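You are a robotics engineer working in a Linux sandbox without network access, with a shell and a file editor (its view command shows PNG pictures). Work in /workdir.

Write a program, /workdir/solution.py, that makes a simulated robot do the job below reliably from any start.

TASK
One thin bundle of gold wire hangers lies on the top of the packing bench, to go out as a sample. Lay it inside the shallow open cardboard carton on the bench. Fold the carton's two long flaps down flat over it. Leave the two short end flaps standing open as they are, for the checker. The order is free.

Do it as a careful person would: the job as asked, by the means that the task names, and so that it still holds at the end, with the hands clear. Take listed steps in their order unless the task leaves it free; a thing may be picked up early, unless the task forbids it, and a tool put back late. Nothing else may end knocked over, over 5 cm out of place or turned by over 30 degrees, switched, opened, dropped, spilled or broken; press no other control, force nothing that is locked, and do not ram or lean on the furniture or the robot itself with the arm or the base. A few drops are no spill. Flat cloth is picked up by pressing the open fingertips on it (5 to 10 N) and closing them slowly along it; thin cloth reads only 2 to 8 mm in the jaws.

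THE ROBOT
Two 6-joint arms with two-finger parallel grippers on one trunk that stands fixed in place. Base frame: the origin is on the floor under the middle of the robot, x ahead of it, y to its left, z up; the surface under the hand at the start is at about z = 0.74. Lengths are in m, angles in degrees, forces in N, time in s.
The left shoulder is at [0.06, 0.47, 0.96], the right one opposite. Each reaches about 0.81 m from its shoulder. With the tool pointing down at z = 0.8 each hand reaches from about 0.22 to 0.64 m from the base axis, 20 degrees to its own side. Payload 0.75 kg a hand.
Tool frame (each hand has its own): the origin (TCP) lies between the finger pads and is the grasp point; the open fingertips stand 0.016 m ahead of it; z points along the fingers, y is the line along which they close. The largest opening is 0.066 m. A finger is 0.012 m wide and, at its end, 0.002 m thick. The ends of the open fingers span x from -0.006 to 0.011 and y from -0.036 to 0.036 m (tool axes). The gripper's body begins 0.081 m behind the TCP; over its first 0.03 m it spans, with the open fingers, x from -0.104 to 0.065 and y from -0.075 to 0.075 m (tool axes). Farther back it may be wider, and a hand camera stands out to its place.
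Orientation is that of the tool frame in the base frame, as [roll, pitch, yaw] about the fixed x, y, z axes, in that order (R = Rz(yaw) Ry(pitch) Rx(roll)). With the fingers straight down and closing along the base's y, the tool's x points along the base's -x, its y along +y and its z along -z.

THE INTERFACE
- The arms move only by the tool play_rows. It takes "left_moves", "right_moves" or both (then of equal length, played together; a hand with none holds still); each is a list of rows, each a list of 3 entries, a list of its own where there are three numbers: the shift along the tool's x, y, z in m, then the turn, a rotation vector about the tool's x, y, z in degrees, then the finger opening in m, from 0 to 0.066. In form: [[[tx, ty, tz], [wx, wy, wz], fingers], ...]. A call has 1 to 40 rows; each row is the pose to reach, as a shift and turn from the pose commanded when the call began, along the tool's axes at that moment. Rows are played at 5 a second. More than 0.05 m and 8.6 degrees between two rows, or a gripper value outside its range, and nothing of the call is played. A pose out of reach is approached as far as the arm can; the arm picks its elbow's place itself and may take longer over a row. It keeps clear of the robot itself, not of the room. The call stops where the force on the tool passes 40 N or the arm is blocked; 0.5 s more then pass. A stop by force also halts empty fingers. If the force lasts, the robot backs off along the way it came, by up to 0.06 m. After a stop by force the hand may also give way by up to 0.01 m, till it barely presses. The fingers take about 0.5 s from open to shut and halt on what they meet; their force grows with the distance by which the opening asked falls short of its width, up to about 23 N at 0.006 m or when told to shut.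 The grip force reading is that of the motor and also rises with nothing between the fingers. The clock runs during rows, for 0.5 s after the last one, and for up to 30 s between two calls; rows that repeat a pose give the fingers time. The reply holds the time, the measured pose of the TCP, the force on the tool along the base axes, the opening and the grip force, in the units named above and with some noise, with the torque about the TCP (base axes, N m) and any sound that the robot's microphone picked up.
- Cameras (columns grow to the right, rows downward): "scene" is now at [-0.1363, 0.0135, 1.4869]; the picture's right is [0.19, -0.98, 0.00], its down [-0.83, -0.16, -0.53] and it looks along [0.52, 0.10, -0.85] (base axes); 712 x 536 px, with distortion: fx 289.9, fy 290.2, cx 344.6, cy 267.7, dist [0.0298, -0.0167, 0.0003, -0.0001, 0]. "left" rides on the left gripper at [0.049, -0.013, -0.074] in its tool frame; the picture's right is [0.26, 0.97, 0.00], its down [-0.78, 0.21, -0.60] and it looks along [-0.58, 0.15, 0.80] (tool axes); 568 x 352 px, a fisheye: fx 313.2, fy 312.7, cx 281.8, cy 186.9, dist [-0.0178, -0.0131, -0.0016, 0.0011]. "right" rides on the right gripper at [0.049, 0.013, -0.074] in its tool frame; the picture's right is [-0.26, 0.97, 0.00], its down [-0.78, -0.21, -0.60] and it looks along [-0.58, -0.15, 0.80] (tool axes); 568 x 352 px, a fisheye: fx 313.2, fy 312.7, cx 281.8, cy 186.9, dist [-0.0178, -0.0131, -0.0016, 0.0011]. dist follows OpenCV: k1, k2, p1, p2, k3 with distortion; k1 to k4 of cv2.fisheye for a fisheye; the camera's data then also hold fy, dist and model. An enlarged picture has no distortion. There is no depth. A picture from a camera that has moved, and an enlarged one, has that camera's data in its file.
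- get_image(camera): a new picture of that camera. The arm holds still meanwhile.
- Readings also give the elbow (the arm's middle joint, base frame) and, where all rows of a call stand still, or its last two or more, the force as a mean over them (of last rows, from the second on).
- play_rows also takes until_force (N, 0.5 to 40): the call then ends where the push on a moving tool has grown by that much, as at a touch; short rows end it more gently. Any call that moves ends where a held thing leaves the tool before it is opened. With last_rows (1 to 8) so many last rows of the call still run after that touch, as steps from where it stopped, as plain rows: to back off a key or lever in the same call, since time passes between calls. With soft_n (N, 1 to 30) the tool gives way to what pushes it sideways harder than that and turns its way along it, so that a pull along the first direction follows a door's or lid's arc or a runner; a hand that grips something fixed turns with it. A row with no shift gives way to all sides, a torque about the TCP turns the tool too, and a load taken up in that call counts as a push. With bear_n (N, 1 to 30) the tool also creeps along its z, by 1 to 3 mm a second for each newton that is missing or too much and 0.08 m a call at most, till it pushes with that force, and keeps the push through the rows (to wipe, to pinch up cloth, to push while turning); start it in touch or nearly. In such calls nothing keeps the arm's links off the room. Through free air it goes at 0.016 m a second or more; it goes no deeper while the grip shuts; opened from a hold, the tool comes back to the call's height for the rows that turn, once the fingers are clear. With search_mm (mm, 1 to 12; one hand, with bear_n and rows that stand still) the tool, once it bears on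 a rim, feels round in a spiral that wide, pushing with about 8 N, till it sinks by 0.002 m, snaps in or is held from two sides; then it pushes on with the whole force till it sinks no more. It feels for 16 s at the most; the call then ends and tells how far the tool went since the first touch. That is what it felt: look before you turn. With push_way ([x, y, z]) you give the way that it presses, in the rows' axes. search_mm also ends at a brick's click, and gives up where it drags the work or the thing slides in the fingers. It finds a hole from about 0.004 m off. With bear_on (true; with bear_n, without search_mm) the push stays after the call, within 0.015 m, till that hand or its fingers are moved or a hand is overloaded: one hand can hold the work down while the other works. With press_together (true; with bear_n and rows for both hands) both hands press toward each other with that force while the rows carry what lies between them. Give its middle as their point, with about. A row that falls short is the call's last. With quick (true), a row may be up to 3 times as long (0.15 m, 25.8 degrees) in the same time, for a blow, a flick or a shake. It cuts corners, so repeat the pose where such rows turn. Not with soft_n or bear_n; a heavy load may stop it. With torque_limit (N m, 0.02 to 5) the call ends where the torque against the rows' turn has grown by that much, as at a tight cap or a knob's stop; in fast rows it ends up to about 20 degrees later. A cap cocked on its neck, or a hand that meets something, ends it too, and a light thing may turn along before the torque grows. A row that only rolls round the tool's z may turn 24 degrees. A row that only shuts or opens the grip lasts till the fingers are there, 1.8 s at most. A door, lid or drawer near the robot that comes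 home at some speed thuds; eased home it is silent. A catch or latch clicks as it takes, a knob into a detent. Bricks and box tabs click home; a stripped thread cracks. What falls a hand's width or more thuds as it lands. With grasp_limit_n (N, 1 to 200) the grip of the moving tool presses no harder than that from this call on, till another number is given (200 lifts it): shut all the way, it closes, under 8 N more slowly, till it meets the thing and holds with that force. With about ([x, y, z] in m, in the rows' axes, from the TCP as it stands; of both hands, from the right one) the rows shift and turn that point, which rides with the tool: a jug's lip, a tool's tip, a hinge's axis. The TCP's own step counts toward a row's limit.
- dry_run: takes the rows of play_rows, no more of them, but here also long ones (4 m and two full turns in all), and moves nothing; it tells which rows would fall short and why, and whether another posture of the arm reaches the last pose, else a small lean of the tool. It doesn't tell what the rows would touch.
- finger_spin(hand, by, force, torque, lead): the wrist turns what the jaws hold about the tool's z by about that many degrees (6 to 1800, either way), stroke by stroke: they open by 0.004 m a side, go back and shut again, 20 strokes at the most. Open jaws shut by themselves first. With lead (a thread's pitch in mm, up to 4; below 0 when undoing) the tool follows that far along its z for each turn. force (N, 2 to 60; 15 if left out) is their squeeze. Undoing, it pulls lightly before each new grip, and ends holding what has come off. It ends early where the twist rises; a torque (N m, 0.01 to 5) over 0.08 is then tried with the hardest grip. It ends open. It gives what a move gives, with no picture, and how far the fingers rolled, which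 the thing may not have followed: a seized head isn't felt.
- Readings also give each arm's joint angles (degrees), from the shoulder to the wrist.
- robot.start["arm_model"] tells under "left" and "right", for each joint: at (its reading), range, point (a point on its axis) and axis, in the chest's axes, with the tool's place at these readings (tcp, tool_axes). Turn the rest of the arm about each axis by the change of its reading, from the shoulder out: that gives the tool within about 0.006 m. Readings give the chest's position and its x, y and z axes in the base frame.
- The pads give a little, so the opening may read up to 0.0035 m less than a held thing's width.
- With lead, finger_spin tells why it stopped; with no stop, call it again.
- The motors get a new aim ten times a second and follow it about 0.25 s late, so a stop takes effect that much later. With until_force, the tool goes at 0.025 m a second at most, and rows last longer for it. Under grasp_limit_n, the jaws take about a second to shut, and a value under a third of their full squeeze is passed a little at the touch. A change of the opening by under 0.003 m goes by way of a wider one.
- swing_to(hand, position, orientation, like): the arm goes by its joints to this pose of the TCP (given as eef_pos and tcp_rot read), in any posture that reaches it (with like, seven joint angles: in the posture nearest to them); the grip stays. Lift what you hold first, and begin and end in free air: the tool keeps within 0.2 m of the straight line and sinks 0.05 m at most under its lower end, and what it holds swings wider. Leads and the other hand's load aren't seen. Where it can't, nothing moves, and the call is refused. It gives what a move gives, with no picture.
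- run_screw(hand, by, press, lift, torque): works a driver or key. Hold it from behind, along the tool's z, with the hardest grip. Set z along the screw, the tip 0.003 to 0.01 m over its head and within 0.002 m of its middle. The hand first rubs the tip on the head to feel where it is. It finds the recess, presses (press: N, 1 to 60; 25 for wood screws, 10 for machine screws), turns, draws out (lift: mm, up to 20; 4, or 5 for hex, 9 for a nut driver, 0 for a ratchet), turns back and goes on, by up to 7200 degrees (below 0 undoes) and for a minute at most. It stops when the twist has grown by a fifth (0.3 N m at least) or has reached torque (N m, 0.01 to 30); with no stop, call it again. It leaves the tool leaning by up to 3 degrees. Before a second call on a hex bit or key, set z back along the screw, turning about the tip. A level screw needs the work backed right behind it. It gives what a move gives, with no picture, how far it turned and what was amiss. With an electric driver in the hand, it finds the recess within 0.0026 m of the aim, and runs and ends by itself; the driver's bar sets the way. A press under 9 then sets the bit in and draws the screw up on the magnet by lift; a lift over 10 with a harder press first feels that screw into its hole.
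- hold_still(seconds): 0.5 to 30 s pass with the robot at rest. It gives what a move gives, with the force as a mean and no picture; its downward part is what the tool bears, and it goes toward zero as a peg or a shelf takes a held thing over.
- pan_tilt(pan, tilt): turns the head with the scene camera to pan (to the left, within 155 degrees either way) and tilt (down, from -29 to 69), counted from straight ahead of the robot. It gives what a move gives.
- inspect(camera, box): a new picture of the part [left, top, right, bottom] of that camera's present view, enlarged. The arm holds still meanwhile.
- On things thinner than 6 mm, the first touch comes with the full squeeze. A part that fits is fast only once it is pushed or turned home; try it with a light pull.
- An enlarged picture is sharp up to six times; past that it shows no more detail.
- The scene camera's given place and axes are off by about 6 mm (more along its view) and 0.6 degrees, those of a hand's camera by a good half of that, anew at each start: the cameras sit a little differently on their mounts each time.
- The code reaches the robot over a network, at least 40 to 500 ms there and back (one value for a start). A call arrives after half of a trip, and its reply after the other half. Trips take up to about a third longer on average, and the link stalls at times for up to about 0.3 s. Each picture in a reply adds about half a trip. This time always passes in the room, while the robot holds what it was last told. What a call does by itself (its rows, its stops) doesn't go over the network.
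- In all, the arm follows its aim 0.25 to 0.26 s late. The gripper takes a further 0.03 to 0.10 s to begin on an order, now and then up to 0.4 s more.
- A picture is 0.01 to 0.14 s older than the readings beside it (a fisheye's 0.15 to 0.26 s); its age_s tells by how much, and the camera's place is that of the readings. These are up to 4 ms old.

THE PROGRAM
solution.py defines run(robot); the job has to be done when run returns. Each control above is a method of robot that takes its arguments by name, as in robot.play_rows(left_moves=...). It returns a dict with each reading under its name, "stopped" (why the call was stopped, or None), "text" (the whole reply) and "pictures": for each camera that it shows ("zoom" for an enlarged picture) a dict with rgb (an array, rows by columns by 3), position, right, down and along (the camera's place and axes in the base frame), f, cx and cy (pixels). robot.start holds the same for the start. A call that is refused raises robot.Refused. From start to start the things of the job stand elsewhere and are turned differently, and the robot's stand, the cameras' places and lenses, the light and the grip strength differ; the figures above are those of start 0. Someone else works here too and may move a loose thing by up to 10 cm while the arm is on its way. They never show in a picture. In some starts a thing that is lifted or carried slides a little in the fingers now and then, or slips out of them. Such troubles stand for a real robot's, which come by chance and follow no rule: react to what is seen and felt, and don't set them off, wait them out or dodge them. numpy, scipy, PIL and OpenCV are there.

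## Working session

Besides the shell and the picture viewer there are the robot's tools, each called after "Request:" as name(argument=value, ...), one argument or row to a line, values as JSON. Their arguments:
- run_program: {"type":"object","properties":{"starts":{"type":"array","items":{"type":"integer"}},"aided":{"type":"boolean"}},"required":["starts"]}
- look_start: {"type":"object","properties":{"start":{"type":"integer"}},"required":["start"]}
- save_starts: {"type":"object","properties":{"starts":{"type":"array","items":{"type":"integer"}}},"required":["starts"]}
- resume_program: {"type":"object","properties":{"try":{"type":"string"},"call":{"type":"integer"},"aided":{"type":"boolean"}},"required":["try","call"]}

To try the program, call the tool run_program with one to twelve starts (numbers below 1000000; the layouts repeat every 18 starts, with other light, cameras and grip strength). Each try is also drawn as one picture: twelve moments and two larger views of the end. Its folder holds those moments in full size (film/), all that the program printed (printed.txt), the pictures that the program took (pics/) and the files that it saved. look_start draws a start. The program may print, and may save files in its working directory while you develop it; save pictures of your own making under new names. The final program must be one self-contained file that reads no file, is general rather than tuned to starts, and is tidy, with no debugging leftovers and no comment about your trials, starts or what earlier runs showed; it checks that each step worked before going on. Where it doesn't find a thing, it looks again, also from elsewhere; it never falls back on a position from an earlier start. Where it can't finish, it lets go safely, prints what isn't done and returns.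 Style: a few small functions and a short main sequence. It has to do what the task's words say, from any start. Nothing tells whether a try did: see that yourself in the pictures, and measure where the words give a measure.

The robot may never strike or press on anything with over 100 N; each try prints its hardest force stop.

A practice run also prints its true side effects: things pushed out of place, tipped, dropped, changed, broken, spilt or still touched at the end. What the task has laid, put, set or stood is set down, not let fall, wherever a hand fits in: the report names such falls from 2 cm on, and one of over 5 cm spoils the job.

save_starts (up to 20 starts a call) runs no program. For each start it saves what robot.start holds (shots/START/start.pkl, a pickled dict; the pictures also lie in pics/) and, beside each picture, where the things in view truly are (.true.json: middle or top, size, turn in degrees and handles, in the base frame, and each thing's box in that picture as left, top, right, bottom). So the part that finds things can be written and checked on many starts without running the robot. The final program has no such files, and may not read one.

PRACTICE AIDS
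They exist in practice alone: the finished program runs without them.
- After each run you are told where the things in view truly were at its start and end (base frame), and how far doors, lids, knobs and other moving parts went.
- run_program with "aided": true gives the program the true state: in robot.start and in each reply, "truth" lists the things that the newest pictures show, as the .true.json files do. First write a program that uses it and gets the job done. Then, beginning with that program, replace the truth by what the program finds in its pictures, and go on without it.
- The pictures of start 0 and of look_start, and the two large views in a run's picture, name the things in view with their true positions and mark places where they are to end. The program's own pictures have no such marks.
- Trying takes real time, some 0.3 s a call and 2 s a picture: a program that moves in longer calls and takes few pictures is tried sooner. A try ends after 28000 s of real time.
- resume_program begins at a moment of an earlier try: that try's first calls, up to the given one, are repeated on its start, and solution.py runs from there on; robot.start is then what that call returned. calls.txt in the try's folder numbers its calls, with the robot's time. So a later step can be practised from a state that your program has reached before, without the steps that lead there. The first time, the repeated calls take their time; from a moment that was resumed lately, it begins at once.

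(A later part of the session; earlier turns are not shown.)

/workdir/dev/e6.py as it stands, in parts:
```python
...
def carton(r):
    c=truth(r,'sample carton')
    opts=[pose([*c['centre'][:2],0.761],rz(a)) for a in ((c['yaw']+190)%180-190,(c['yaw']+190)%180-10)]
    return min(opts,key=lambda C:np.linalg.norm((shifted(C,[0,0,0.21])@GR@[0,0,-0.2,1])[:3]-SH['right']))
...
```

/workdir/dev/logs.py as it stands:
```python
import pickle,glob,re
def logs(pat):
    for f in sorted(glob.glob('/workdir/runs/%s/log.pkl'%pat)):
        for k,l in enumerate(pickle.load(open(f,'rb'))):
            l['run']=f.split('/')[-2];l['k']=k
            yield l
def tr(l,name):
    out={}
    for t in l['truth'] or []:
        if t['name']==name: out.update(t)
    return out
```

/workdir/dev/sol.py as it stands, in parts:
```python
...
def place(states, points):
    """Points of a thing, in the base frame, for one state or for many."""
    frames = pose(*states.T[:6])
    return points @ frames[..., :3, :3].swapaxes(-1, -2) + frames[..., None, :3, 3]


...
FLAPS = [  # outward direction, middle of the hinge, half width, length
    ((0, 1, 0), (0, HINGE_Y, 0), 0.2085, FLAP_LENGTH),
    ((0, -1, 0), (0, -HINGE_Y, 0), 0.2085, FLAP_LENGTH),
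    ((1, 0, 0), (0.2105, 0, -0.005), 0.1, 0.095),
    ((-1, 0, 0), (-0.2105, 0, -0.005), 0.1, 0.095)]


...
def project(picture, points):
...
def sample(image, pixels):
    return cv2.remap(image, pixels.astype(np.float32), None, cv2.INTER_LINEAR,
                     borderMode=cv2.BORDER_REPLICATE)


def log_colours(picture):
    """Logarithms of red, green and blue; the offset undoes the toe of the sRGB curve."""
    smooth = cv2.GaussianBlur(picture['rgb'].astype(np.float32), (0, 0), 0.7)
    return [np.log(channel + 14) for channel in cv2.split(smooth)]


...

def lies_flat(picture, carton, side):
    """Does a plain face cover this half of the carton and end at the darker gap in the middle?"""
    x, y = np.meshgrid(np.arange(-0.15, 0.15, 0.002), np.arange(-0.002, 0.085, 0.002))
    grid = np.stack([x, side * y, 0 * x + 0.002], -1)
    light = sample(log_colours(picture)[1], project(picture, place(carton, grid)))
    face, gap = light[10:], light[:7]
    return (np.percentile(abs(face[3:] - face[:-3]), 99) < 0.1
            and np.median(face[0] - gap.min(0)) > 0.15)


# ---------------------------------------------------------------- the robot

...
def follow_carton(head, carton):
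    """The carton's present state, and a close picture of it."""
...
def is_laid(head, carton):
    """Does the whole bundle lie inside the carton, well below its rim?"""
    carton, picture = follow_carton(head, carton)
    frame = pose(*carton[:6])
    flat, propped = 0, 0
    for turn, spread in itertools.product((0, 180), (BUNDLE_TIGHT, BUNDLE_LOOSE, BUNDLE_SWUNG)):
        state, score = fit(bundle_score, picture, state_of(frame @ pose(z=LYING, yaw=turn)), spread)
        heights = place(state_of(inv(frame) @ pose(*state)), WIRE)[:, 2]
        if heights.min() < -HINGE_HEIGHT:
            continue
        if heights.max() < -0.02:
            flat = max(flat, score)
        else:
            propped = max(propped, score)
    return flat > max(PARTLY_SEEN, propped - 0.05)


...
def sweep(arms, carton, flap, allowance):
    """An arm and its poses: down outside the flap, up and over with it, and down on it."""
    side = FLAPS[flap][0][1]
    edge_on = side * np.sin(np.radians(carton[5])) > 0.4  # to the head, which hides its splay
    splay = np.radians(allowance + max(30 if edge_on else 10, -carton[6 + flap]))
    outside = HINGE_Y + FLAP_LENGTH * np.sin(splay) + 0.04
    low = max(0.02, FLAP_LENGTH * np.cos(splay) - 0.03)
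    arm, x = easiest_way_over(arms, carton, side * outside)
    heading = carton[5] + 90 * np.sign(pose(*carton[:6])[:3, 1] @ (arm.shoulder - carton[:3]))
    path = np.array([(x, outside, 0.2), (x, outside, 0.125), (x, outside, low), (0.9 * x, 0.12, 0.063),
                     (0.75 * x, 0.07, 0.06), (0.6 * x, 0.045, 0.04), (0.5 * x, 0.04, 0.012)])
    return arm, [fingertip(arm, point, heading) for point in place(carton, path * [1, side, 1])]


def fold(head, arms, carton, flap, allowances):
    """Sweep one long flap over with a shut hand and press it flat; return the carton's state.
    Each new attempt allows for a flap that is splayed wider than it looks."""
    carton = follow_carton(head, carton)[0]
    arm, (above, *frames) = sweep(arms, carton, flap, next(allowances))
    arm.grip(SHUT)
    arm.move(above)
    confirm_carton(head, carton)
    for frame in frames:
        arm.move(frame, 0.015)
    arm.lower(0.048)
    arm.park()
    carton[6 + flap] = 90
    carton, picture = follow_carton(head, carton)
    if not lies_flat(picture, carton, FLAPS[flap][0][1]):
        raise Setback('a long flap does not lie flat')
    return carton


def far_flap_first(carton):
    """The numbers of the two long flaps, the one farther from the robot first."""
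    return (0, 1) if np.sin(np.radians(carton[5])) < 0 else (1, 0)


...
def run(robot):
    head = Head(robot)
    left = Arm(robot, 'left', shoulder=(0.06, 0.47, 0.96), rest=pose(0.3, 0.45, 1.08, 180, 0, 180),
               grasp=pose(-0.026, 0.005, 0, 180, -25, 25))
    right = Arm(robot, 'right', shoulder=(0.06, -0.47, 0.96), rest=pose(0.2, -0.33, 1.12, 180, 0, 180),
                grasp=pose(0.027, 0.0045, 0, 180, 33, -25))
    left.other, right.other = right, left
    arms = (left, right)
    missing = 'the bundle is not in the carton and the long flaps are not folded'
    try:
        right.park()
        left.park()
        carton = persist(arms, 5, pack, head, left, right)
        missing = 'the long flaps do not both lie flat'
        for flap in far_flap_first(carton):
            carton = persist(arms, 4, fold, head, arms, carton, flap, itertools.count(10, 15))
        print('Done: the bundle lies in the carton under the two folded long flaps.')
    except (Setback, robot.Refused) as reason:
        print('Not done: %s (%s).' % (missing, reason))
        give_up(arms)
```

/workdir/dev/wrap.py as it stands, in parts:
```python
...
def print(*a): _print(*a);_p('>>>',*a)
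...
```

View /workdir/runs/028_start64/film.png

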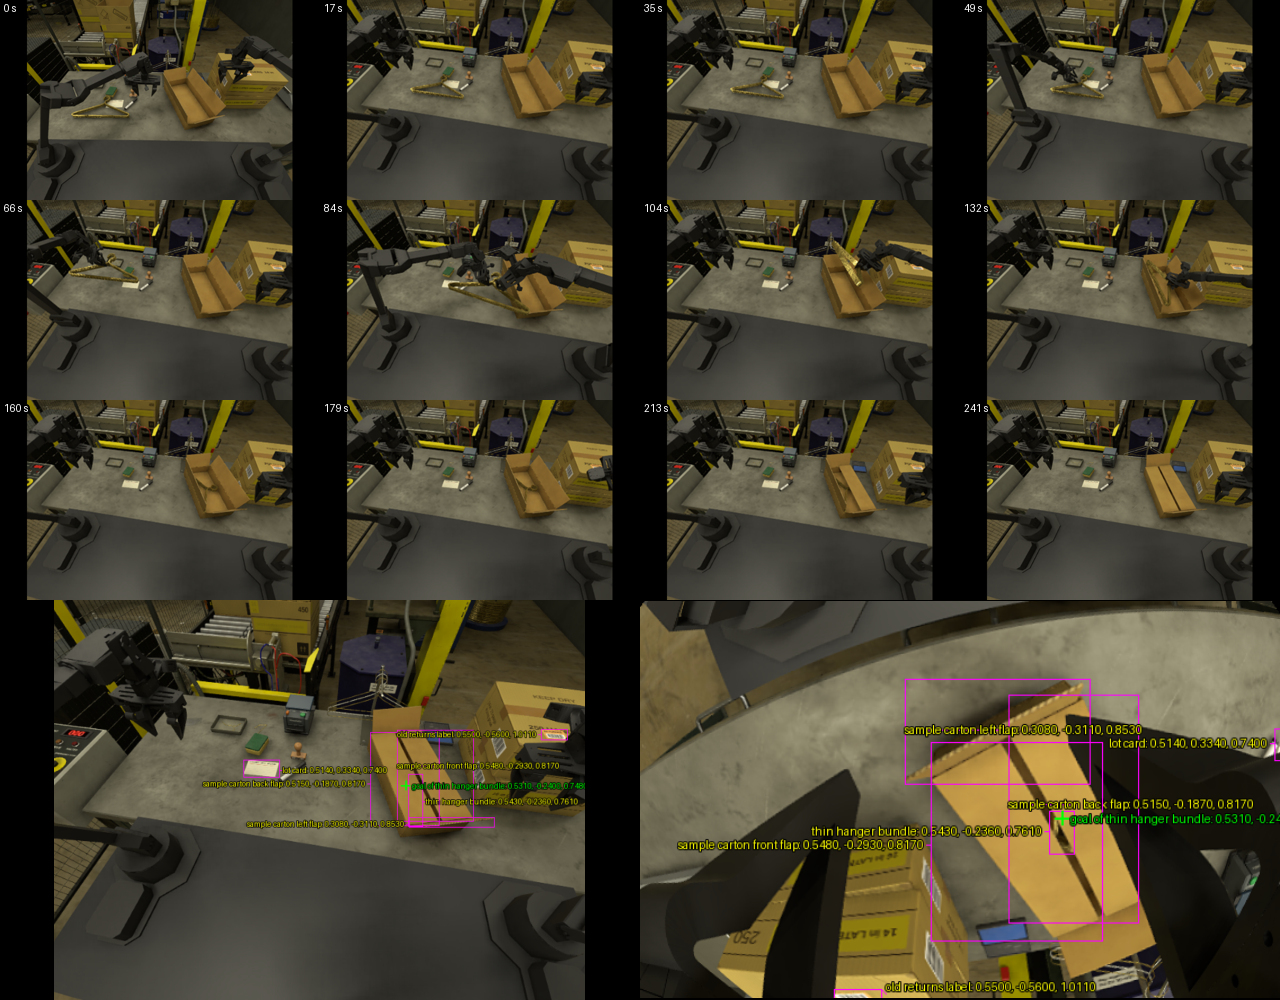

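```bash
cd /workdir/dev && cat > t2.py <<'E'
from sol import *
from logs import *
import collections
last={}
for pat in ('02[1-8]_*','01[6-9]_*'):
  for l in logs(pat):
    if l['cam']=='zoom' and l['tag']=='fold' and l['fits']:
        last[l['run']]=(l['pic'],l['fits'][-1][3][0],[tr(l,'sample carton %s flap'%n).get('now') for n in('back','front')])
def nums(picture, carton, side):
    x, y = np.meshgrid(np.arange(-0.15, 0.15, 0.002), np.arange(-0.002, 0.085, 0.002))
    grid = np.stack([x, side * y, 0 * x + 0.002], -1)
    light = sample(log_colours(picture)[1], project(picture, place(carton, grid)))
    face, gap = light[10:], light[:7]
    return '%.3f/%.2f'%(np.percentile(abs(face[3:] - face[:-3]), 99), np.median(face[0] - gap.min(0)))
for r,(p,c,t) in last.items():
    ok=[bool(lies_flat(p,c,s)) for s in(1,-1)]
    print(r[:3]+r[9:],c[6:8].round(),*[nums(p,c,s) for s in(1,-1)],'' if all(ok) else ('NO',t))
E
python3 t2.py
```

```text
02123 [90. 90.] 0.023/0.80 0.023/0.88 
02146 [91. 91.] 0.025/1.14 0.025/1.16 
02156 [91. 91.] 0.025/1.33 0.026/1.14 
02168 [90. 90.] 0.022/1.40 0.022/1.41 
02169 [90. 91.] 0.024/1.31 0.025/1.25 
02261 [90. 90.] 0.024/1.13 0.024/1.14 
02272 [90. 90.] 0.027/1.25 0.024/1.32 
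02273 [90. 91.] 0.024/1.19 0.024/1.17 
02274 [91. 89.] 0.025/1.33 0.024/1.14 
02275 [90. 90.] 0.025/1.52 0.027/1.48 
02276 [90. 92.] 0.026/1.43 0.026/1.44 
02377 [91. 90.] 0.025/0.87 0.025/0.80 
02380 [90. 90.] 0.025/0.89 0.026/1.01 
02381 [92. 90.] 0.025/1.38 0.024/1.51 
02382 [91. 91.] 0.028/1.03 0.026/1.06 
02383 [90. 90.] 0.024/1.20 0.027/1.33 
02384 [90. 90.] 0.025/0.67 0.025/0.74 
02385 [90. 91.] 0.026/1.44 0.026/1.47 
025106 [89. 90.] 0.026/1.52 0.027/1.63 
025124 [89. 91.] 0.025/1.24 0.024/1.29 
025142 [90. 90.] 0.025/1.33 0.026/1.28 
02588 [90. 90.] 0.025/1.41 0.025/1.31 
02593 [89. 88.] 0.025/1.33 0.024/1.46 
02599 [91. 90.] 0.025/1.58 0.025/1.60 
02746 [90. 90.] 0.029/1.25 0.027/1.27 
02760 [90. 90.] 0.026/1.25 0.025/1.40 
02774 [90. 90.] 0.026/1.18 0.024/1.43 
02846 [90. 89.] 0.025/1.16 0.025/1.15 
02859 [90. 90.] 0.025/0.95 0.024/0.88 
02864 [90. 91.] 0.027/1.13 0.025/1.11 
02865 [91. 90.] 0.025/1.29 0.026/1.33 
02866 [88. 90.] 0.026/0.61 0.025/0.67 
01637 [90. 90.] 0.025/1.32 0.025/1.31 
01645 [90. 90.] 0.025/1.48 0.025/1.40 
01647 [89. 90.] 0.025/1.10 0.028/1.16 
01652 [89. 89.] 0.026/1.41 0.025/1.36 
01754 [89. 90.] 0.023/1.25 0.021/1.38 
01756 [90. 90.] 0.024/0.00 0.026/0.05 ('NO', [74.2, 89.8])
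01757 [91. 90.] 0.026/1.52 0.027/1.40 
01760 [90. 90.] 0.026/1.20 0.025/1.34 
01761 [90. 89.] 0.628/0.03 0.024/1.06 ('NO', [89.9, -57.3])
01762 [91. 90.] 0.024/1.09 0.025/0.97 
01767 [90. 90.] 0.025/1.43 0.025/1.46 
01768 [90. 90.] 0.022/1.40 0.022/1.41 
01769 [-25.  90.] 0.758/0.05 0.434/-0.04 ('NO', [-31.6, -20.0])
01771 [90. 91.] 0.025/1.44 0.027/1.39 
```

```bash
cd /workdir/dev && python3 - <<'E'
s=open('sol.py').read()
old='''    carton = follow_carton(head, carton)[0]
    arm, (above, *frames) = sweep(arms, carton, flap, next(allowances))
'''
new='''    carton, picture = follow_carton(head, carton)
    if lies_flat(picture, carton, flap):
        return carton
    arm, (above, *frames) = sweep(arms, carton, flap, next(allowances))
'''
assert old in s; s=s.replace(old,new)
old='''    if not lies_flat(picture, carton, FLAPS[flap][0][1]):
'''
new='''    if not lies_flat(picture, carton, flap):
'''
assert old in s; s=s.replace(old,new)
old=s[s.index('def lies_flat'):s.index('# ---------------------------------------------------------------- the robot')]
new='''def lies_flat(picture, carton, flap):
    """Does this long flap cover its half of the carton, plain up to the darker gap in the middle?"""
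    x, y = np.meshgrid(np.arange(-0.15, 0.15, 0.002), np.arange(-0.002, 0.085, 0.002))
    grid = np.stack([x, SIDES[flap] * y, 0 * x + 0.002], -1)
    light = sample(log_colours(picture)[1], project(picture, place(carton, grid)))
    face, gap = light[10:], light[:7]
    return (carton[6 + flap] > 60 and np.percentile(abs(face[3:] - face[:-3]), 99) < 0.1
            and np.median(face[0] - gap.min(0)) > 0.15)


'''
s=s.replace(old,new)
old='''    ((-1, 0, 0), (-0.2105, 0, -0.005), 0.1, 0.095)]
'''
assert old in s; s=s.replace(old,old+'''SIDES = (1, -1)  # the sign of y at the hinges of the two long flaps
''')
old='''    side = FLAPS[flap][0][1]
'''
assert old in s; s=s.replace(old,'''    side = SIDES[flap]
''')
old='''        for flap in far_flap_first(carton):
'''
assert old in s; s=s.replace(old,'''        for flap in 2 * far_flap_first(carton):  # the second round is for a flap that springs back
''')
open('sol.py','w').write(s)
E
python3 -m pyflakes sol.py 2>&1 | head; awk 'length>110{print FILENAME": "FNR": "length}' sol.py; wc -l sol.py
python3 - <<'E'
import re,collections
s=open('/workdir/dev/sol.py').read()
names=re.findall(r'^\s*(?:def|class) (\w+)',s,re.M)+re.findall(r'\b([A-Z][A-Z_]{2,})\b',s)
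print([n for n in set(names) if len(re.findall(r'\b%s\b'%n,s))<2])
E
cp sol.py ../solution.py; cp sol.py sol_v5.py; diff sol_v4.py sol.py
```

```text
python3.13: No module named pyflakes
689 sol.py
['run', 'INTER_LINEAR', 'INTER_AREA', 'BORDER_REPLICATE']
89a90
> SIDES = (1, -1)  # the sign of y at the hinges of the two long flaps
139c140,141
<     """A function that rates bundle states close to `near`: gold on the wire and none beside it."""
---
>     """A function that rates bundle states close to `near`: gold on the wire and none beside it.
>     States seen edge-on count for little, since any single gold bar would match them."""
151c153,157
<     return lambda states: sample(gold, project(picture, place(states, probes))) @ weights
---
> 
>     def score(states):
>         facing = (pose(*states.T)[:, :3, 2] * unit(picture['position'] - states[:, :3])).sum(1)
>         return sample(gold, project(picture, place(states, probes))) @ weights * ramp(facing, 0.1, 0.3)
>     return score
206,207c212,213
< def lies_flat(picture, carton, side):
<     """Does a plain face cover this half of the carton and end at the darker gap in the middle?"""
---
> def lies_flat(picture, carton, flap):
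>     """Does this long flap cover its half of the carton, plain up to the darker gap in the middle?"""
209c215
<     grid = np.stack([x, side * y, 0 * x + 0.002], -1)
---
>     grid = np.stack([x, SIDES[flap] * y, 0 * x + 0.002], -1)
212c218
<     return (np.percentile(abs(face[3:] - face[:-3]), 99) < 0.1
---
>     return (carton[6 + flap] > 60 and np.percentile(abs(face[3:] - face[:-3]), 99) < 0.1
597c603
<     side = FLAPS[flap][0][1]
---
>     side = SIDES[flap]
612c618,620
<     carton = follow_carton(head, carton)[0]
---
>     carton, picture = follow_carton(head, carton)
>     if lies_flat(picture, carton, flap):
>         return carton
623c631
<     if not lies_flat(picture, carton, FLAPS[flap][0][1]):
---
>     if not lies_flat(picture, carton, flap):
676c684
<         for flap in far_flap_first(carton):
---
>         for flap in 2 * far_flap_first(carton):  # the second round is for a flap that springs back
```

Request:
run_program(
  starts=[1008,1009,1010,1011,1012,1013,1014,1015,1016],
)

```text
start 1008: the program ran to its end; ended at 252 s after 111 calls; force stops 0; side effects: none; picture: runs/029_start1008/film.png
truly, at the start (base frame, m): thin hanger bundle middle [0.378, 0.503, 0.754], turned -90.0 degrees; sample carton top [0.397, -0.067, 0.748], turned -72.0 degrees; sample carton back flap middle [0.503, -0.032, 0.864], turned to -10.0 degrees (shut 90.0, open 0.0); sample carton front flap middle [0.284, -0.104, 0.862], turned to -20.0 degrees (shut 90.0, open 0.0); sample carton left flap middle [0.323, 0.155, 0.853], turned to -30.0 degrees (shut 90.0, open 0.0); sample carton middle [0.397, -0.067, 0.777], turned -72.0 degrees; sample carton right flap middle [0.471, -0.289, 0.853], turned to -30.0 degrees (shut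 90.0, open 0.0); old returns label middle [0.45, -0.46, 1.011], turned -86.0 degrees; marker pen middle [0.41, 0.305, 0.749], turned -35.0 degrees; rubber stamp middle [0.5, 0.3, 0.779], turned -90.0 degrees; wire hanger middle [0.725, 0.015, 0.887], turned -90.0 degrees; lot card middle [0.415, 0.435, 0.74], turned -87.0 degrees; print key middle [0.659, 0.312, 0.832], slid to -0.0 (shut 0.0, open 0.003)
truly, at the end (base frame, m): thin hanger bundle middle [0.399, -0.062, 0.761], turned -72.0 degrees; sample carton back flap middle [0.451, -0.049, 0.817], turned to 89.7 degrees (shut 90.0, open 0.0); sample carton front flap middle [0.345, -0.082, 0.817], turned to 90.0 degrees (shut 90.0, open 0.0); old returns label middle [0.45, -0.46, 1.011], turned -86.0 degrees; lot card middle [0.413, 0.434, 0.74], turned -87.0 degrees; sample carton left flap middle [0.326, 0.158, 0.853], turned to -30.1 degrees (shut 90.0, open 0.0); marker pen middle [0.41, 0.305, 0.749], turned -35.0 degrees; sample carton right flap middle [0.469, -0.289, 0.853], turned to -30.1 degrees (shut 90.0, open 0.0); sponge middle [0.53, 0.485, 0.756]; rubber stamp middle [0.5, 0.3, 0.779], turned -90.0 degrees; sealed cardboard box middle [0.548, -0.522, 0.942], turned -92.0 degrees; printer power switch middle [0.658, 0.377, 0.834], slid to 0.0 (shut 0.0, open 0.016)
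truly, parts that move: sample carton back flap turns from 90 (shut) to 0 (open) degrees: -10 at the start, -10 to 90.2 on the way, 89.7 at the end; sample carton front flap turns from 90 (shut) to 0 (open) degrees: -20 at the start, -20 to 90.3 on the way, 90 at the end; sample carton left flap turns from 90 (shut) to 0 (open) degrees: -30 at the start, -30.1 to -30 on the way, -30.1 at the end; sample carton right flap turns from 90 (shut) to 0 (open) degrees: -30 at the start, -30.1 to -30 on the way, -30.1 at the end; print key slides from 0 (shut) to 3 (open) mm: -0 at the start, -0 to -0 on the way, -0 at the end; printer power switch slides from 0 (shut) to 16 (open) mm: 0 at the start, 0 to 0 on the way, 0 at the end; label drawer slides from 0 (shut) to 340 (open) mm: 0 at the start, 0 to 0 on the way, 0 at the end; printer lid turns from 0 (shut) to 105 (open) degrees: -0 at the start, -0 to -0 on the way, -0 at the end
Done: the bundle lies in the carton under the two folded long flaps.

start 1009: the program ran to its end; ended at 253 s after 110 calls; force stops 0; side effects: none; picture: runs/029_start1009/film.png
truly, at the start (base frame, m): thin hanger bundle middle [0.378, 0.453, 0.754], turned -90.0 degrees; sample carton top [0.492, -0.063, 0.748], turned -71.0 degrees; sample carton back flap middle [0.597, -0.028, 0.864], turned to -10.0 degrees (shut 90.0, open 0.0); sample carton front flap middle [0.379, -0.101, 0.862], turned to -20.0 degrees (shut 90.0, open 0.0); sample carton left flap middle [0.417, 0.159, 0.853], turned to -30.0 degrees (shut 90.0, open 0.0); marker pen middle [0.41, 0.255, 0.749], turned -35.0 degrees; rubber stamp middle [0.5, 0.25, 0.779], turned -90.0 degrees; sample carton right flap middle [0.567, -0.285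, 0.853], turned to -30.0 degrees (shut 90.0, open 0.0); sample carton middle [0.492, -0.063, 0.777], turned -71.0 degrees; old returns label middle [0.45, -0.51, 1.011], turned -86.0 degrees; lot card middle [0.415, 0.385, 0.74], turned -87.0 degrees; print key middle [0.659, 0.262, 0.832], slid to -0.0 (shut 0.0, open 0.003); printer power switch middle [0.658, 0.327, 0.834], slid to 0.0 (shut 0.0, open 0.016); sponge middle [0.53, 0.435, 0.756]; wire hanger middle [0.725, -0.035, 0.887], turned -90.0 degrees
truly, at the end (base frame, m): thin hanger bundle middle [0.487, -0.055, 0.761], turned -71.0 degrees; sample carton back flap middle [0.54, -0.045, 0.817], turned to 89.7 degrees (shut 90.0, open 0.0); sample carton front flap middle [0.434, -0.08, 0.817], turned to 90.0 degrees (shut 90.0, open 0.0); old returns label middle [0.45, -0.51, 1.011], turned -86.0 degrees; lot card middle [0.413, 0.384, 0.74], turned -87.0 degrees; sample carton left flap middle [0.413, 0.16, 0.853], turned to -30.0 degrees (shut 90.0, open 0.0); sponge middle [0.53, 0.435, 0.756]; marker pen middle [0.41, 0.255, 0.749], turned -35.0 degrees; rubber stamp middle [0.5, 0.25, 0.779], turned -90.0 degrees
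truly, parts that move: sample carton back flap turns from 90 (shut) to 0 (open) degrees: -10 at the start, -10 to 90 on the way, 89.7 at the end; sample carton front flap turns from 90 (shut) to 0 (open) degrees: -20 at the start, -20 to 90.1 on the way, 90 at the end; sample carton left flap turns from 90 (shut) to 0 (open) degrees: -30 at the start, -30 to -30 on the way, -30 at the end; sample carton right flap turns from 90 (shut) to 0 (open) degrees: -30 at the start, -30 to -30 on the way, -30 at the end; print key slides from 0 (shut) to 3 (open) mm: -0 at the start, -0 to -0 on the way, -0 at the end; printer power switch slides from 0 (shut) to 16 (open) mm: 0 at the start, 0 to 0 on the way, 0 at the end; label drawer slides from 0 (shut) to 340 (open) mm: 0 at the start, 0 to 0 on the way, 0 at the end; printer lid turns from 0 (shut) to 105 (open) degrees: -0 at the start, -0 to -0 on the way, -0 at the end
Done: the bundle lies in the carton under the two folded long flaps.

start 1010: the program ran to its end; ended at 254 s after 114 calls; force stops 0; side effects: none; picture: runs/029_start1010/film.png
truly, at the start (base frame, m): thin hanger bundle middle [0.378, 0.503, 0.754], turned -90.0 degrees; sample carton top [0.404, -0.043, 0.748], turned 106.0 degrees; sample carton back flap middle [0.297, -0.074, 0.864], turned to -10.0 degrees (shut 90.0, open 0.0); sample carton front flap middle [0.519, -0.01, 0.862], turned to -20.0 degrees (shut 90.0, open 0.0); sample carton right flap middle [0.339, 0.182, 0.853], turned to -30.0 degrees (shut 90.0, open 0.0); sample carton left flap middle [0.469, -0.268, 0.853], turned to -30.0 degrees (shut 90.0, open 0.0); sample carton middle [0.404, -0.043, 0.777], turned 106.0 degrees; old returns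 label middle [0.45, -0.46, 1.011], turned -86.0 degrees; marker pen middle [0.41, 0.305, 0.749], turned -35.0 degrees; rubber stamp middle [0.5, 0.3, 0.779], turned -90.0 degrees
truly, at the end (base frame, m): thin hanger bundle middle [0.401, -0.039, 0.761], turned -74.0 degrees; sample carton back flap middle [0.345, -0.058, 0.817], turned to 90.0 degrees (shut 90.0, open 0.0); sample carton front flap middle [0.452, -0.028, 0.817], turned to 89.7 degrees (shut 90.0, open 0.0); old returns label middle [0.45, -0.46, 1.011], turned -86.0 degrees; sample carton right flap middle [0.336, 0.183, 0.853], turned to -30.1 degrees (shut 90.0, open 0.0); lot card middle [0.415, 0.435, 0.74], turned -87.0 degrees; sample carton left flap middle [0.461, -0.269, 0.853], turned to -30.1 degrees (shut 90.0, open 0.0); marker pen middle [0.41, 0.305, 0.749], turned -35.0 degrees; sponge middle [0.53, 0.485, 0.756]; rubber stamp middle [0.5, 0.3, 0.779], turned -90.0 degrees; sealed cardboard box middle [0.548, -0.522, 0.942], turned -92.0 degrees; printer power switch middle [0.658, 0.377, 0.834], slid to 0.0 (shut 0.0, open 0.016)
truly, parts that move: sample carton back flap turns from 90 (shut) to 0 (open) degrees: -10 at the start, -10 to 90.2 on the way, 90 at the end; sample carton front flap turns from 90 (shut) to 0 (open) degrees: -20 at the start, -20 to 90.2 on the way, 89.7 at the end; sample carton right flap turns from 90 (shut) to 0 (open) degrees: -30 at the start, -30.1 to -30 on the way, -30.1 at the end; sample carton left flap turns from 90 (shut) to 0 (open) degrees: -30 at the start, -30.1 to -30 on the way, -30.1 at the end; printer power switch slides from 0 (shut) to 16 (open) mm: 0 at the start, 0 to 0 on the way, 0 at the end; print key slides from 0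 (shut) to 3 (open) mm: -0 at the start, -0 to -0 on the way, -0 at the end; label drawer slides from 0 (shut) to 340 (open) mm: 0 at the start, 0 to 0 on the way, 0 at the end; printer lid turns from 0 (shut) to 105 (open) degrees: -0 at the start, -0 to -0 on the way, -0 at the end
Done: the bundle lies in the carton under the two folded long flaps.

start 1011: the program ran to its end; ended at 250 s after 113 calls; force stops 0; side effects: none; picture: runs/029_start1011/film.png
truly, at the start (base frame, m): thin hanger bundle middle [0.378, 0.503, 0.754], turned -90.0 degrees; sample carton top [0.436, -0.009, 0.748], turned -52.0 degrees; sample carton back flap middle [0.524, 0.059, 0.864], turned to -10.0 degrees (shut 90.0, open 0.0); sample carton front flap middle [0.342, -0.082, 0.862], turned to -20.0 degrees (shut 90.0, open 0.0); sample carton left flap middle [0.293, 0.177, 0.853], turned to -30.0 degrees (shut 90.0, open 0.0); marker pen middle [0.41, 0.305, 0.749], turned -35.0 degrees; rubber stamp middle [0.5, 0.3, 0.779], turned -90.0 degrees; sample carton right flap middle [0.579, -0.195, 0.853], turned to -30.0 degrees (shut 90.0, open 0.0); sample carton middle [0.436, -0.009, 0.777], turned -52.0 degrees; lot card middle [0.415, 0.435, 0.74], turned -87.0 degrees; old returns label middle [0.45, -0.46, 1.011], turned -86.0 degrees; print key middle [0.659, 0.312, 0.832], slid to -0.0 (shut 0.0, open 0.003); printer power switch middle [0.658, 0.377, 0.834], slid to 0.0 (shut 0.0, open 0.016); sponge middle [0.53, 0.485, 0.756]; label printer middle [0.7, 0.34, 0.784], turned -90.0 degrees; printer lid middle [0.739, 0.337, 0.833], turned to -0.0 degrees (shut 0.0, open 105.0)
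truly, at the end (base frame, m): thin hanger bundle middle [0.439, -0.003, 0.761], turned -53.0 degrees; sample carton back flap middle [0.484, 0.029, 0.817], turned to 89.8 degrees (shut 90.0, open 0.0); sample carton front flap middle [0.396, -0.04, 0.817], turned to 90.0 degrees (shut 90.0, open 0.0); old returns label middle [0.45, -0.46, 1.011], turned -86.0 degrees; sample carton left flap middle [0.295, 0.179, 0.853], turned to -30.1 degrees (shut 90.0, open 0.0); lot card middle [0.415, 0.435, 0.74], turned -87.0 degrees; marker pen middle [0.41, 0.305, 0.749], turned -35.0 degrees; sponge middle [0.53, 0.485, 0.756]; rubber stamp middle [0.5, 0.3, 0.779], turned -90.0 degrees; sealed cardboard box middle [0.548, -0.522, 0.942], turned -92.0 degrees; printer power switch middle [0.658, 0.377, 0.834], slid to 0.0 (shut 0.0, open 0.016)
truly, parts that move: sample carton back flap turns from 90 (shut) to 0 (open) degrees: -10 at the start, -10 to 90.2 on the way, 89.8 at the end; sample carton front flap turns from 90 (shut) to 0 (open) degrees: -20 at the start, -20 to 90 on the way, 90 at the end; sample carton left flap turns from 90 (shut) to 0 (open) degrees: -30 at the start, -30.1 to -30 on the way, -30.1 at the end; sample carton right flap turns from 90 (shut) to 0 (open) degrees: -30 at the start, -30.1 to -30 on the way, -30.1 at the end; print key slides from 0 (shut) to 3 (open) mm: -0 at the start, -0 to -0 on the way, -0 at the end; printer power switch slides from 0 (shut) to 16 (open) mm: 0 at the start, 0 to 0 on the way, 0 at the end; printer lid turns from 0 (shut) to 105 (open) degrees: -0 at the start, -0 to -0 on the way, -0 at the end; label drawer slides from 0 (shut) to 340 (open) mm: 0 at the start, 0 to 0 on the way, 0 at the end
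Done: the bundle lies in the carton under the two folded long flaps.

start 1012: the program ran to its end; ended at 279 s after 113 calls; force stops 0; side effects: none; picture: runs/029_start1012/film.png
truly, at the start (base frame, m): thin hanger bundle middle [0.378, 0.503, 0.754], turned -90.0 degrees; sample carton top [0.432, -0.068, 0.748], turned -116.0 degrees; sample carton back flap middle [0.532, -0.116, 0.864], turned to -10.0 degrees (shut 90.0, open 0.0); sample carton front flap middle [0.325, -0.016, 0.862], turned to -20.0 degrees (shut 90.0, open 0.0); sample carton left flap middle [0.534, 0.143, 0.853], turned to -30.0 degrees (shut 90.0, open 0.0); sample carton right flap middle [0.33, -0.279, 0.853], turned to -30.0 degrees (shut 90.0, open 0.0); marker pen middle [0.41, 0.305, 0.749], turned -35.0 degrees; sample carton middle [0.432, -0.068, 0.777], turned -116.0 degrees; rubber stamp middle [0.5, 0.3, 0.779], turned -90.0 degrees; old returns label middle [0.45, -0.46, 1.011], turned -86.0 degrees; print key middle [0.659, 0.312, 0.832], slid to -0.0 (shut 0.0, open 0.003); lot card middle [0.415, 0.435, 0.74], turned -87.0 degrees; wire hanger middle [0.725, 0.015, 0.887], turned -90.0 degrees; printer power switch middle [0.658, 0.377, 0.834], slid to 0.0 (shut 0.0, open 0.016)
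truly, at the end (base frame, m): thin hanger bundle middle [0.427, -0.06, 0.761], turned -114.0 degrees; sample carton back flap middle [0.476, -0.088, 0.817], turned to 89.6 degrees (shut 90.0, open 0.0); sample carton front flap middle [0.375, -0.042, 0.817], turned to 90.0 degrees (shut 90.0, open 0.0); old returns label middle [0.45, -0.46, 1.011], turned -86.0 degrees; sample carton right flap middle [0.329, -0.278, 0.853], turned to -30.1 degrees (shut 90.0, open 0.0); lot card middle [0.414, 0.434, 0.74], turned -87.0 degrees; marker pen middle [0.41, 0.305, 0.749], turned -35.0 degrees; sponge middle [0.53, 0.485, 0.756]; rubber stamp middle [0.5, 0.3, 0.779], turned -90.0 degrees; sealed cardboard box middle [0.548, -0.522, 0.942], turned -92.0 degrees; sample carton left flap middle [0.521, 0.149, 0.853], turned to -30.1 degrees (shut 90.0, open 0.0); printer power switch middle [0.658, 0.377, 0.834], slid to 0.0 (shut 0.0, open 0.016)
truly, parts that move: sample carton back flap turns from 90 (shut) to 0 (open) degrees: -10 at the start, -10 to 90.2 on the way, 89.6 at the end; sample carton front flap turns from 90 (shut) to 0 (open) degrees: -20 at the start, -20 to 90.1 on the way, 90 at the end; sample carton left flap turns from 90 (shut) to 0 (open) degrees: -30 at the start, -30.1 to -29.9 on the way, -30.1 at the end; sample carton right flap turns from 90 (shut) to 0 (open) degrees: -30 at the start, -30.1 to -29.9 on the way, -30.1 at the end; print key slides from 0 (shut) to 3 (open) mm: -0 at the start, -0 to -0 on the way, -0 at the end; printer power switch slides from 0 (shut) to 16 (open) mm: 0 at the start, 0 to 0 on the way, 0 at the end; label drawer slides from 0 (shut) to 340 (open) mm: 0 at the start, 0 to 0 on the way, 0 at the end
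Done: the bundle lies in the carton under the two folded long flaps.

start 1013: the program ran to its end; ended at 268 s after 115 calls; force stops 0; side effects: none; picture: runs/029_start1013/film.png
truly, at the start (base frame, m): thin hanger bundle middle [0.428, 0.503, 0.754], turned -90.0 degrees; sample carton top [0.46, -0.132, 0.748], turned 173.0 degrees; sample carton back flap middle [0.447, -0.243, 0.864], turned to -10.0 degrees (shut 90.0, open 0.0); sample carton front flap middle [0.473, -0.014, 0.862], turned to -20.0 degrees (shut 90.0, open 0.0); sample carton right flap middle [0.227, -0.106, 0.853], turned to -30.0 degrees (shut 90.0, open 0.0); old returns label middle [0.5, -0.46, 1.011], turned -86.0 degrees; sample carton middle [0.46, -0.132, 0.777], turned 173.0 degrees; marker pen middle [0.46, 0.305, 0.749], turned -35.0 degrees; rubber stamp middle [0.55, 0.3, 0.779], turned -90.0 degrees; sample carton left flap middle [0.693, -0.159, 0.853], turned to -30.0 degrees (shut 90.0, open 0.0); sealed cardboard box middle [0.598, -0.522, 0.942], turned -92.0 degrees; lot card middle [0.465, 0.435, 0.74], turned -87.0 degrees
truly, at the end (base frame, m): thin hanger bundle middle [0.47, -0.139, 0.761], turned 174.0 degrees; sample carton back flap middle [0.453, -0.195, 0.817], turned to 90.0 degrees (shut 90.0, open 0.0); sample carton front flap middle [0.465, -0.085, 0.817], turned to 89.7 degrees (shut 90.0, open 0.0); old returns label middle [0.5, -0.46, 1.011], turned -86.0 degrees; sample carton right flap middle [0.226, -0.114, 0.853], turned to -30.0 degrees (shut 90.0, open 0.0); lot card middle [0.464, 0.434, 0.74], turned -87.0 degrees; marker pen middle [0.46, 0.305, 0.749], turned -35.0 degrees; rubber stamp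 middle [0.55, 0.3, 0.779], turned -90.0 degrees; sponge middle [0.58, 0.485, 0.756]
truly, parts that move: sample carton back flap turns from 90 (shut) to 0 (open) degrees: -10 at the start, -10 to 90.2 on the way, 90 at the end; sample carton front flap turns from 90 (shut) to 0 (open) degrees: -20 at the start, -20 to 90 on the way, 89.7 at the end; sample carton right flap turns from 90 (shut) to 0 (open) degrees: -30 at the start, -30 to -30 on the way, -30 at the end; sample carton left flap turns from 90 (shut) to 0 (open) degrees: -30 at the start, -30 to -30 on the way, -30 at the end; printer power switch slides from 0 (shut) to 16 (open) mm: 0 at the start, 0 to 0 on the way, 0 at the end; print key slides from 0 (shut) to 3 (open) mm: -0 at the start, -0 to -0 on the way, -0 at the end; label drawer slides from 0 (shut) to 340 (open) mm: 0 at the start, 0 to 0 on the way, 0 at the end
Done: the bundle lies in the carton under the two folded long flaps.

start 1014: the program ran to its end; ended at 257 s after 111 calls; force stops 0; side effects: none; picture: runs/029_start1014/film.png
truly, at the start (base frame, m): thin hanger bundle middle [0.378, 0.503, 0.754], turned -90.0 degrees; sample carton top [0.429, -0.059, 0.748], turned 112.0 degrees; sample carton back flap middle [0.326, -0.1, 0.864], turned to -10.0 degrees (shut 90.0, open 0.0); sample carton front flap middle [0.54, -0.015, 0.862], turned to -20.0 degrees (shut 90.0, open 0.0); sample carton right flap middle [0.342, 0.158, 0.853], turned to -30.0 degrees (shut 90.0, open 0.0); sample carton middle [0.429, -0.059, 0.777], turned 112.0 degrees; sample carton left flap middle [0.516, -0.276, 0.853], turned to -30.0 degrees (shut 90.0, open 0.0); marker pen middle [0.41, 0.305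, 0.749], turned -35.0 degrees; rubber stamp middle [0.5, 0.3, 0.779], turned -90.0 degrees; old returns label middle [0.45, -0.46, 1.011], turned -86.0 degrees; lot card middle [0.415, 0.435, 0.74], turned -87.0 degrees; print key middle [0.659, 0.312, 0.832], slid to -0.0 (shut 0.0, open 0.003); wire hanger middle [0.725, 0.015, 0.887], turned -90.0 degrees
truly, at the end (base frame, m): thin hanger bundle middle [0.431, -0.053, 0.761], turned -69.0 degrees; sample carton back flap middle [0.378, -0.076, 0.817], turned to 90.0 degrees (shut 90.0, open 0.0); sample carton front flap middle [0.482, -0.036, 0.817], turned to 89.8 degrees (shut 90.0, open 0.0); old returns label middle [0.45, -0.46, 1.011], turned -86.0 degrees; lot card middle [0.414, 0.434, 0.74], turned -87.0 degrees; sample carton right flap middle [0.345, 0.163, 0.853], turned to -30.0 degrees (shut 90.0, open 0.0); marker pen middle [0.41, 0.305, 0.749], turned -35.0 degrees; sponge middle [0.53, 0.485, 0.756]; rubber stamp middle [0.5, 0.3, 0.779], turned -90.0 degrees; sample carton left flap middle [0.515, -0.274, 0.853], turned to -30.0 degrees (shut 90.0, open 0.0); sealed cardboard box middle [0.548, -0.522, 0.942], turned -92.0 degrees; printer power switch middle [0.658, 0.377, 0.834], slid to 0.0 (shut 0.0, open 0.016)
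truly, parts that move: sample carton back flap turns from 90 (shut) to 0 (open) degrees: -10 at the start, -10 to 90.1 on the way, 90 at the end; sample carton front flap turns from 90 (shut) to 0 (open) degrees: -20 at the start, -20 to 90.1 on the way, 89.8 at the end; sample carton right flap turns from 90 (shut) to 0 (open) degrees: -30 at the start, -30 to -30 on the way, -30 at the end; sample carton left flap turns from 90 (shut) to 0 (open) degrees: -30 at the start, -30 to -30 on the way, -30 at the end; print key slides from 0 (shut) to 3 (open) mm: -0 at the start, -0 to -0 on the way, -0 at the end; printer power switch slides from 0 (shut) to 16 (open) mm: 0 at the start, 0 to 0 on the way, 0 at the end; label drawer slides from 0 (shut) to 340 (open) mm: 0 at the start, 0 to 0 on the way, 0 at the end; printer lid turns from 0 (shut) to 105 (open) degrees: -0 at the start, -0 to -0 on the way, -0 at the end
Done: the bundle lies in the carton under the two folded long flaps.

start 1015: the program ran to its end; ended at 270 s after 119 calls; force stops 0; side effects: none; picture: runs/029_start1015/film.png
truly, at the start (base frame, m): thin hanger bundle middle [0.428, 0.453, 0.754], turned -90.0 degrees; sample carton top [0.5, -0.078, 0.748], turned -71.0 degrees; sample carton back flap middle [0.605, -0.041, 0.864], turned to -10.0 degrees (shut 90.0, open 0.0); sample carton front flap middle [0.388, -0.118, 0.862], turned to -20.0 degrees (shut 90.0, open 0.0); sample carton left flap middle [0.422, 0.143, 0.853], turned to -30.0 degrees (shut 90.0, open 0.0); sample carton middle [0.5, -0.078, 0.777], turned -71.0 degrees; sample carton right flap middle [0.578, -0.299, 0.853], turned to -30.0 degrees (shut 90.0, open 0.0); marker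 pen middle [0.46, 0.255, 0.749], turned -35.0 degrees; rubber stamp middle [0.55, 0.25, 0.779], turned -90.0 degrees; lot card middle [0.465, 0.385, 0.74], turned -87.0 degrees
truly, at the end (base frame, m): thin hanger bundle middle [0.495, -0.073, 0.761], turned -71.0 degrees; sample carton back flap middle [0.545, -0.059, 0.817], turned to 89.7 degrees (shut 90.0, open 0.0); sample carton front flap middle [0.44, -0.095, 0.817], turned to 90.0 degrees (shut 90.0, open 0.0); old returns label middle [0.5, -0.51, 1.011], turned -86.0 degrees; lot card middle [0.465, 0.385, 0.74], turned -87.0 degrees; sample carton left flap middle [0.416, 0.145, 0.853], turned to -30.1 degrees (shut 90.0, open 0.0); marker pen middle [0.46, 0.255, 0.749], turned -35.0 degrees; sponge middle [0.58, 0.435, 0.756]; rubber stamp middle [0.55, 0.25, 0.779], turned -90.0 degrees
truly, parts that move: sample carton back flap turns from 90 (shut) to 0 (open) degrees: -10 at the start, -10 to 90.1 on the way, 89.7 at the end; sample carton front flap turns from 90 (shut) to 0 (open) degrees: -20 at the start, -20 to 90.3 on the way, 90 at the end; sample carton left flap turns from 90 (shut) to 0 (open) degrees: -30 at the start, -30.1 to -30 on the way, -30.1 at the end; sample carton right flap turns from 90 (shut) to 0 (open) degrees: -30 at the start, -30.1 to -30 on the way, -30.1 at the end; printer power switch slides from 0 (shut) to 16 (open) mm: 0 at the start, 0 to 0 on the way, 0 at the end; print key slides from 0 (shut) to 3 (open) mm: -0 at the start, -0 to -0 on the way, -0 at the end; printer lid turns from 0 (shut) to 105 (open) degrees: -0 at the start, -0 to -0 on the way, -0 at the end
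Done: the bundle lies in the carton under the two folded long flaps.

start 1016: the program ran to its end; ended at 245 s after 105 calls; force stops 0; side effects: none; picture: runs/029_start1016/film.png
truly, at the start (base frame, m): thin hanger bundle middle [0.378, 0.553, 0.754], turned -90.0 degrees; sample carton top [0.374, -0.022, 0.748], turned 92.0 degrees; sample carton back flap middle [0.263, -0.026, 0.864], turned to -10.0 degrees (shut 90.0, open 0.0); sample carton front flap middle [0.493, -0.017, 0.862], turned to -20.0 degrees (shut 90.0, open 0.0); sample carton right flap middle [0.365, 0.212, 0.853], turned to -30.0 degrees (shut 90.0, open 0.0); sample carton left flap middle [0.383, -0.256, 0.853], turned to -30.0 degrees (shut 90.0, open 0.0); sample carton middle [0.374, -0.022, 0.777], turned 92.0 degrees; old returns label middle [0.45, -0.41, 1.011], turned -86.0 degrees; marker pen middle [0.41, 0.355, 0.749], turned -35.0 degrees; rubber stamp middle [0.5, 0.35, 0.779], turned -90.0 degrees; print key middle [0.659, 0.362, 0.832], slid to -0.0 (shut 0.0, open 0.003); lot card middle [0.415, 0.485, 0.74], turned -87.0 degrees; printer power switch middle [0.658, 0.427, 0.834], slid to 0.0 (shut 0.0, open 0.016); sealed cardboard box middle [0.548, -0.472, 0.942], turned -92.0 degrees; wire hanger middle [0.725, 0.065, 0.887], turned -90.0 degrees
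truly, at the end (base frame, m): thin hanger bundle middle [0.373, -0.018, 0.761], turned -90.0 degrees; sample carton back flap middle [0.313, -0.021, 0.817], turned to 90.0 degrees (shut 90.0, open 0.0); sample carton front flap middle [0.424, -0.02, 0.817], turned to 89.7 degrees (shut 90.0, open 0.0); old returns label middle [0.45, -0.41, 1.011], turned -86.0 degrees; sample carton left flap middle [0.37, -0.254, 0.853], turned to -30.1 degrees (shut 90.0, open 0.0); sample carton right flap middle [0.367, 0.214, 0.853], turned to -30.1 degrees (shut 90.0, open 0.0); lot card middle [0.415, 0.485, 0.74], turned -87.0 degrees; marker pen middle [0.41, 0.355, 0.749], turned -35.0 degrees; rubber stamp middle [0.5, 0.35, 0.779], turned -90.0 degrees; sponge middle [0.53, 0.535, 0.756]; sealed cardboard box middle [0.548, -0.472, 0.942], turned -92.0 degrees; printer power switch middle [0.658, 0.427, 0.834], slid to 0.0 (shut 0.0, open 0.016); print key middle [0.659, 0.362, 0.832], slid to -0.0 (shut 0.0, open 0.003)
truly, parts that move: sample carton back flap turns from 90 (shut) to 0 (open) degrees: -10 at the start, -37.1 to 90.2 on the way, 90 at the end; sample carton front flap turns from 90 (shut) to 0 (open) degrees: -20 at the start, -20 to 90.2 on the way, 89.7 at the end; sample carton right flap turns from 90 (shut) to 0 (open) degrees: -30 at the start, -30.1 to -30 on the way, -30.1 at the end; sample carton left flap turns from 90 (shut) to 0 (open) degrees: -30 at the start, -30.1 to -30 on the way, -30.1 at the end; print key slides from 0 (shut) to 3 (open) mm: -0 at the start, -0 to -0 on the way, -0 at the end; printer power switch slides from 0 (shut) to 16 (open) mm: 0 at the start, 0 to 0 on the way, 0 at the end; label drawer slides from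 0 (shut) to 340 (open) mm: 0 at the start, 0 to 0 on the way, 0 at the end
Done: the bundle lies in the carton under the two folded long flaps.
```

View /workdir/runs/029_start1016/film.png

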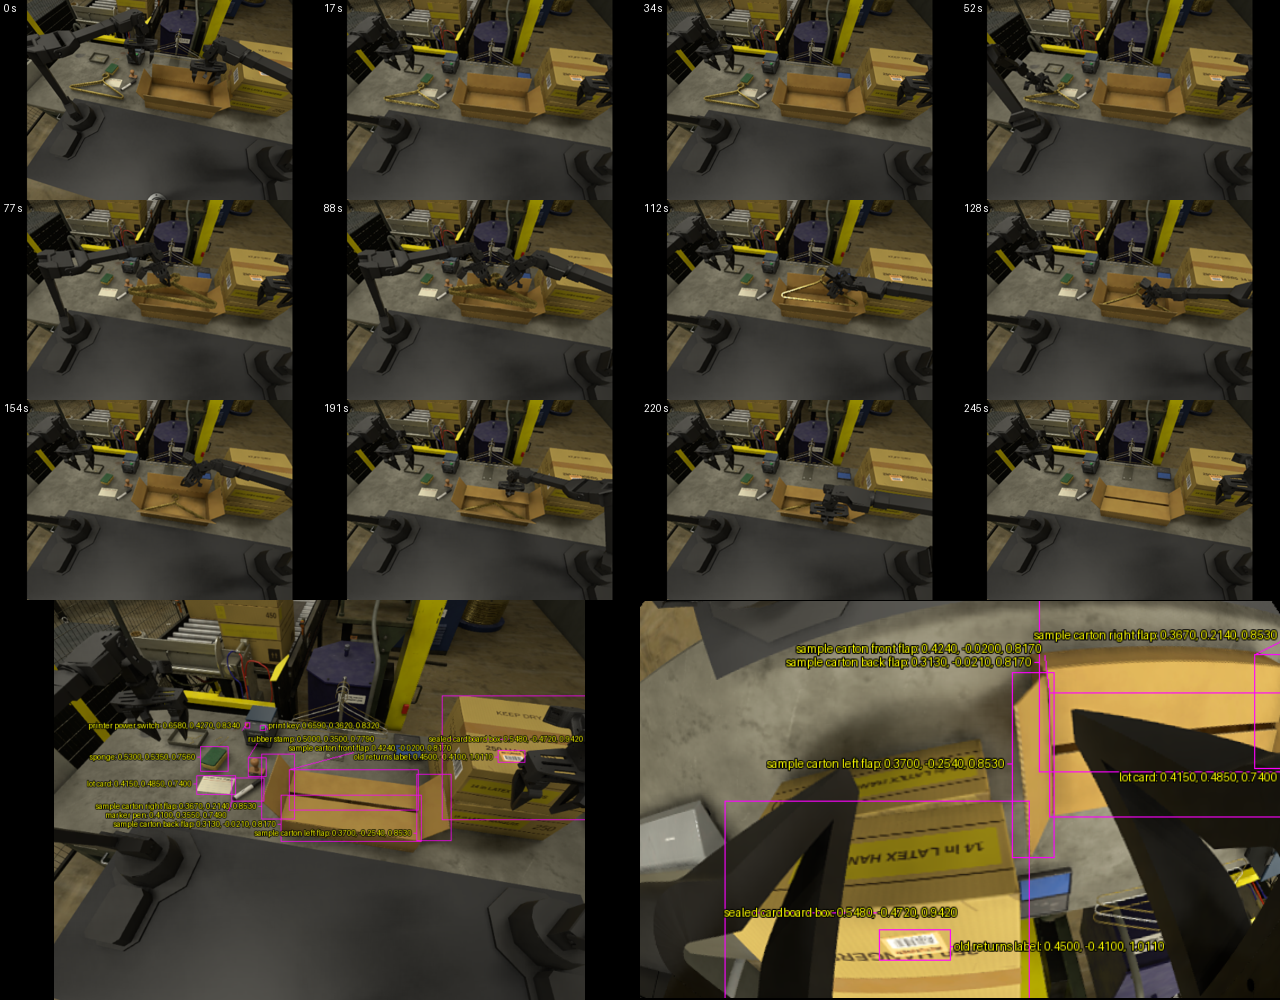

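```bash
cd /workdir/runs/029_start1016 && ls . pics | head -90 | tr '\n' ' '; echo; sed -n 40,105p calls.txt | cut -c1-150
```

```text
.: calls.txt film film.png pics printed.txt solution.py  pics: 000_left.json 000_left.png 000_right.json 000_right.png 000_scene.json 000_scene.png 005_scene.json 005_scene.png 006_zoom.json 006_zoom.png 008_zoom.json 008_zoom.png 011_scene.json 011_scene.png 012_zoom.json 012_zoom.png 018_left.json 018_left.png 022_left.json 022_left.png 035_zoom.json 035_zoom.png 039_zoom.json 039_zoom.png 044_right.json 044_right.png 054_zoom.json 054_zoom.png 058_zoom.json 058_zoom.png 062_zoom.json 062_zoom.png 066_zoom.json 066_zoom.png 070_zoom.json 070_zoom.png 088_zoom.json 088_zoom.png 089_zoom.json 089_zoom.png 093_zoom.json 093_zoom.png 108_zoom.json 108_zoom.png 109_zoom.json 109_zoom.png 113_zoom.json 113_zoom.png 128_zoom.json 128_zoom.png 129_zoom.json 129_zoom.png 130_zoom.json 130_zoom.png 
40 97.8 s play_rows
41 99.0 s hold_still
42 99.2 s inspect
43 103.0 s play_rows
44 104.2 s hold_still
45 104.3 s inspect
46 111.9 s play_rows
47 113.1 s hold_still
48 113.2 s inspect
49 120.4 s play_rows
50 121.6 s hold_still
51 121.7 s inspect
52 128.0 s play_rows
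53 129.1 s hold_still
54 129.3 s inspect
55 136.3 s play_rows
56 137.6 s play_rows
57 139.1 s play_rows
58 140.6 s play_rows
59 141.8 s play_rows
60 143.1 s play_rows
61 144.3 s play_rows
62 145.4 s play_rows
63 146.5 s play_rows
64 147.6 s play_rows
65 149.2 s play_rows
66 151.1 s play_rows
67 153.4 s play_rows
68 156.5 s play_rows
69 156.7 s inspect
70 166.3 s inspect
71 171.3 s play_rows
72 174.8 s play_rows
73 175.0 s inspect
74 181.0 s play_rows
75 182.7 s play_rows
76 184.5 s play_rows
77 185.9 s play_rows
78 187.2 s play_rows
79 188.5 s play_rows
80 189.6 s play_rows
81 190.7 s play_rows
82 191.8 s play_rows
83 192.8 s play_rows
84 195.5 s play_rows
85 198.6 s play_rows
86 198.8 s inspect
87 204.0 s inspect
88 211.0 s play_rows
89 213.7 s play_rows
90 213.9 s inspect
91 219.7 s play_rows
92 221.6 s play_rows
93 223.5 s play_rows
94 225.0 s play_rows
95 226.3 s play_rows
96 227.3 s play_rows
97 228.4 s play_rows
98 229.5 s play_rows
99 230.6 s play_rows
100 231.7 s play_rows
101 234.4 s play_rows
102 237.5 s play_rows
103 237.6 s inspect
104 241.3 s inspect
105 244.9 s inspect
```

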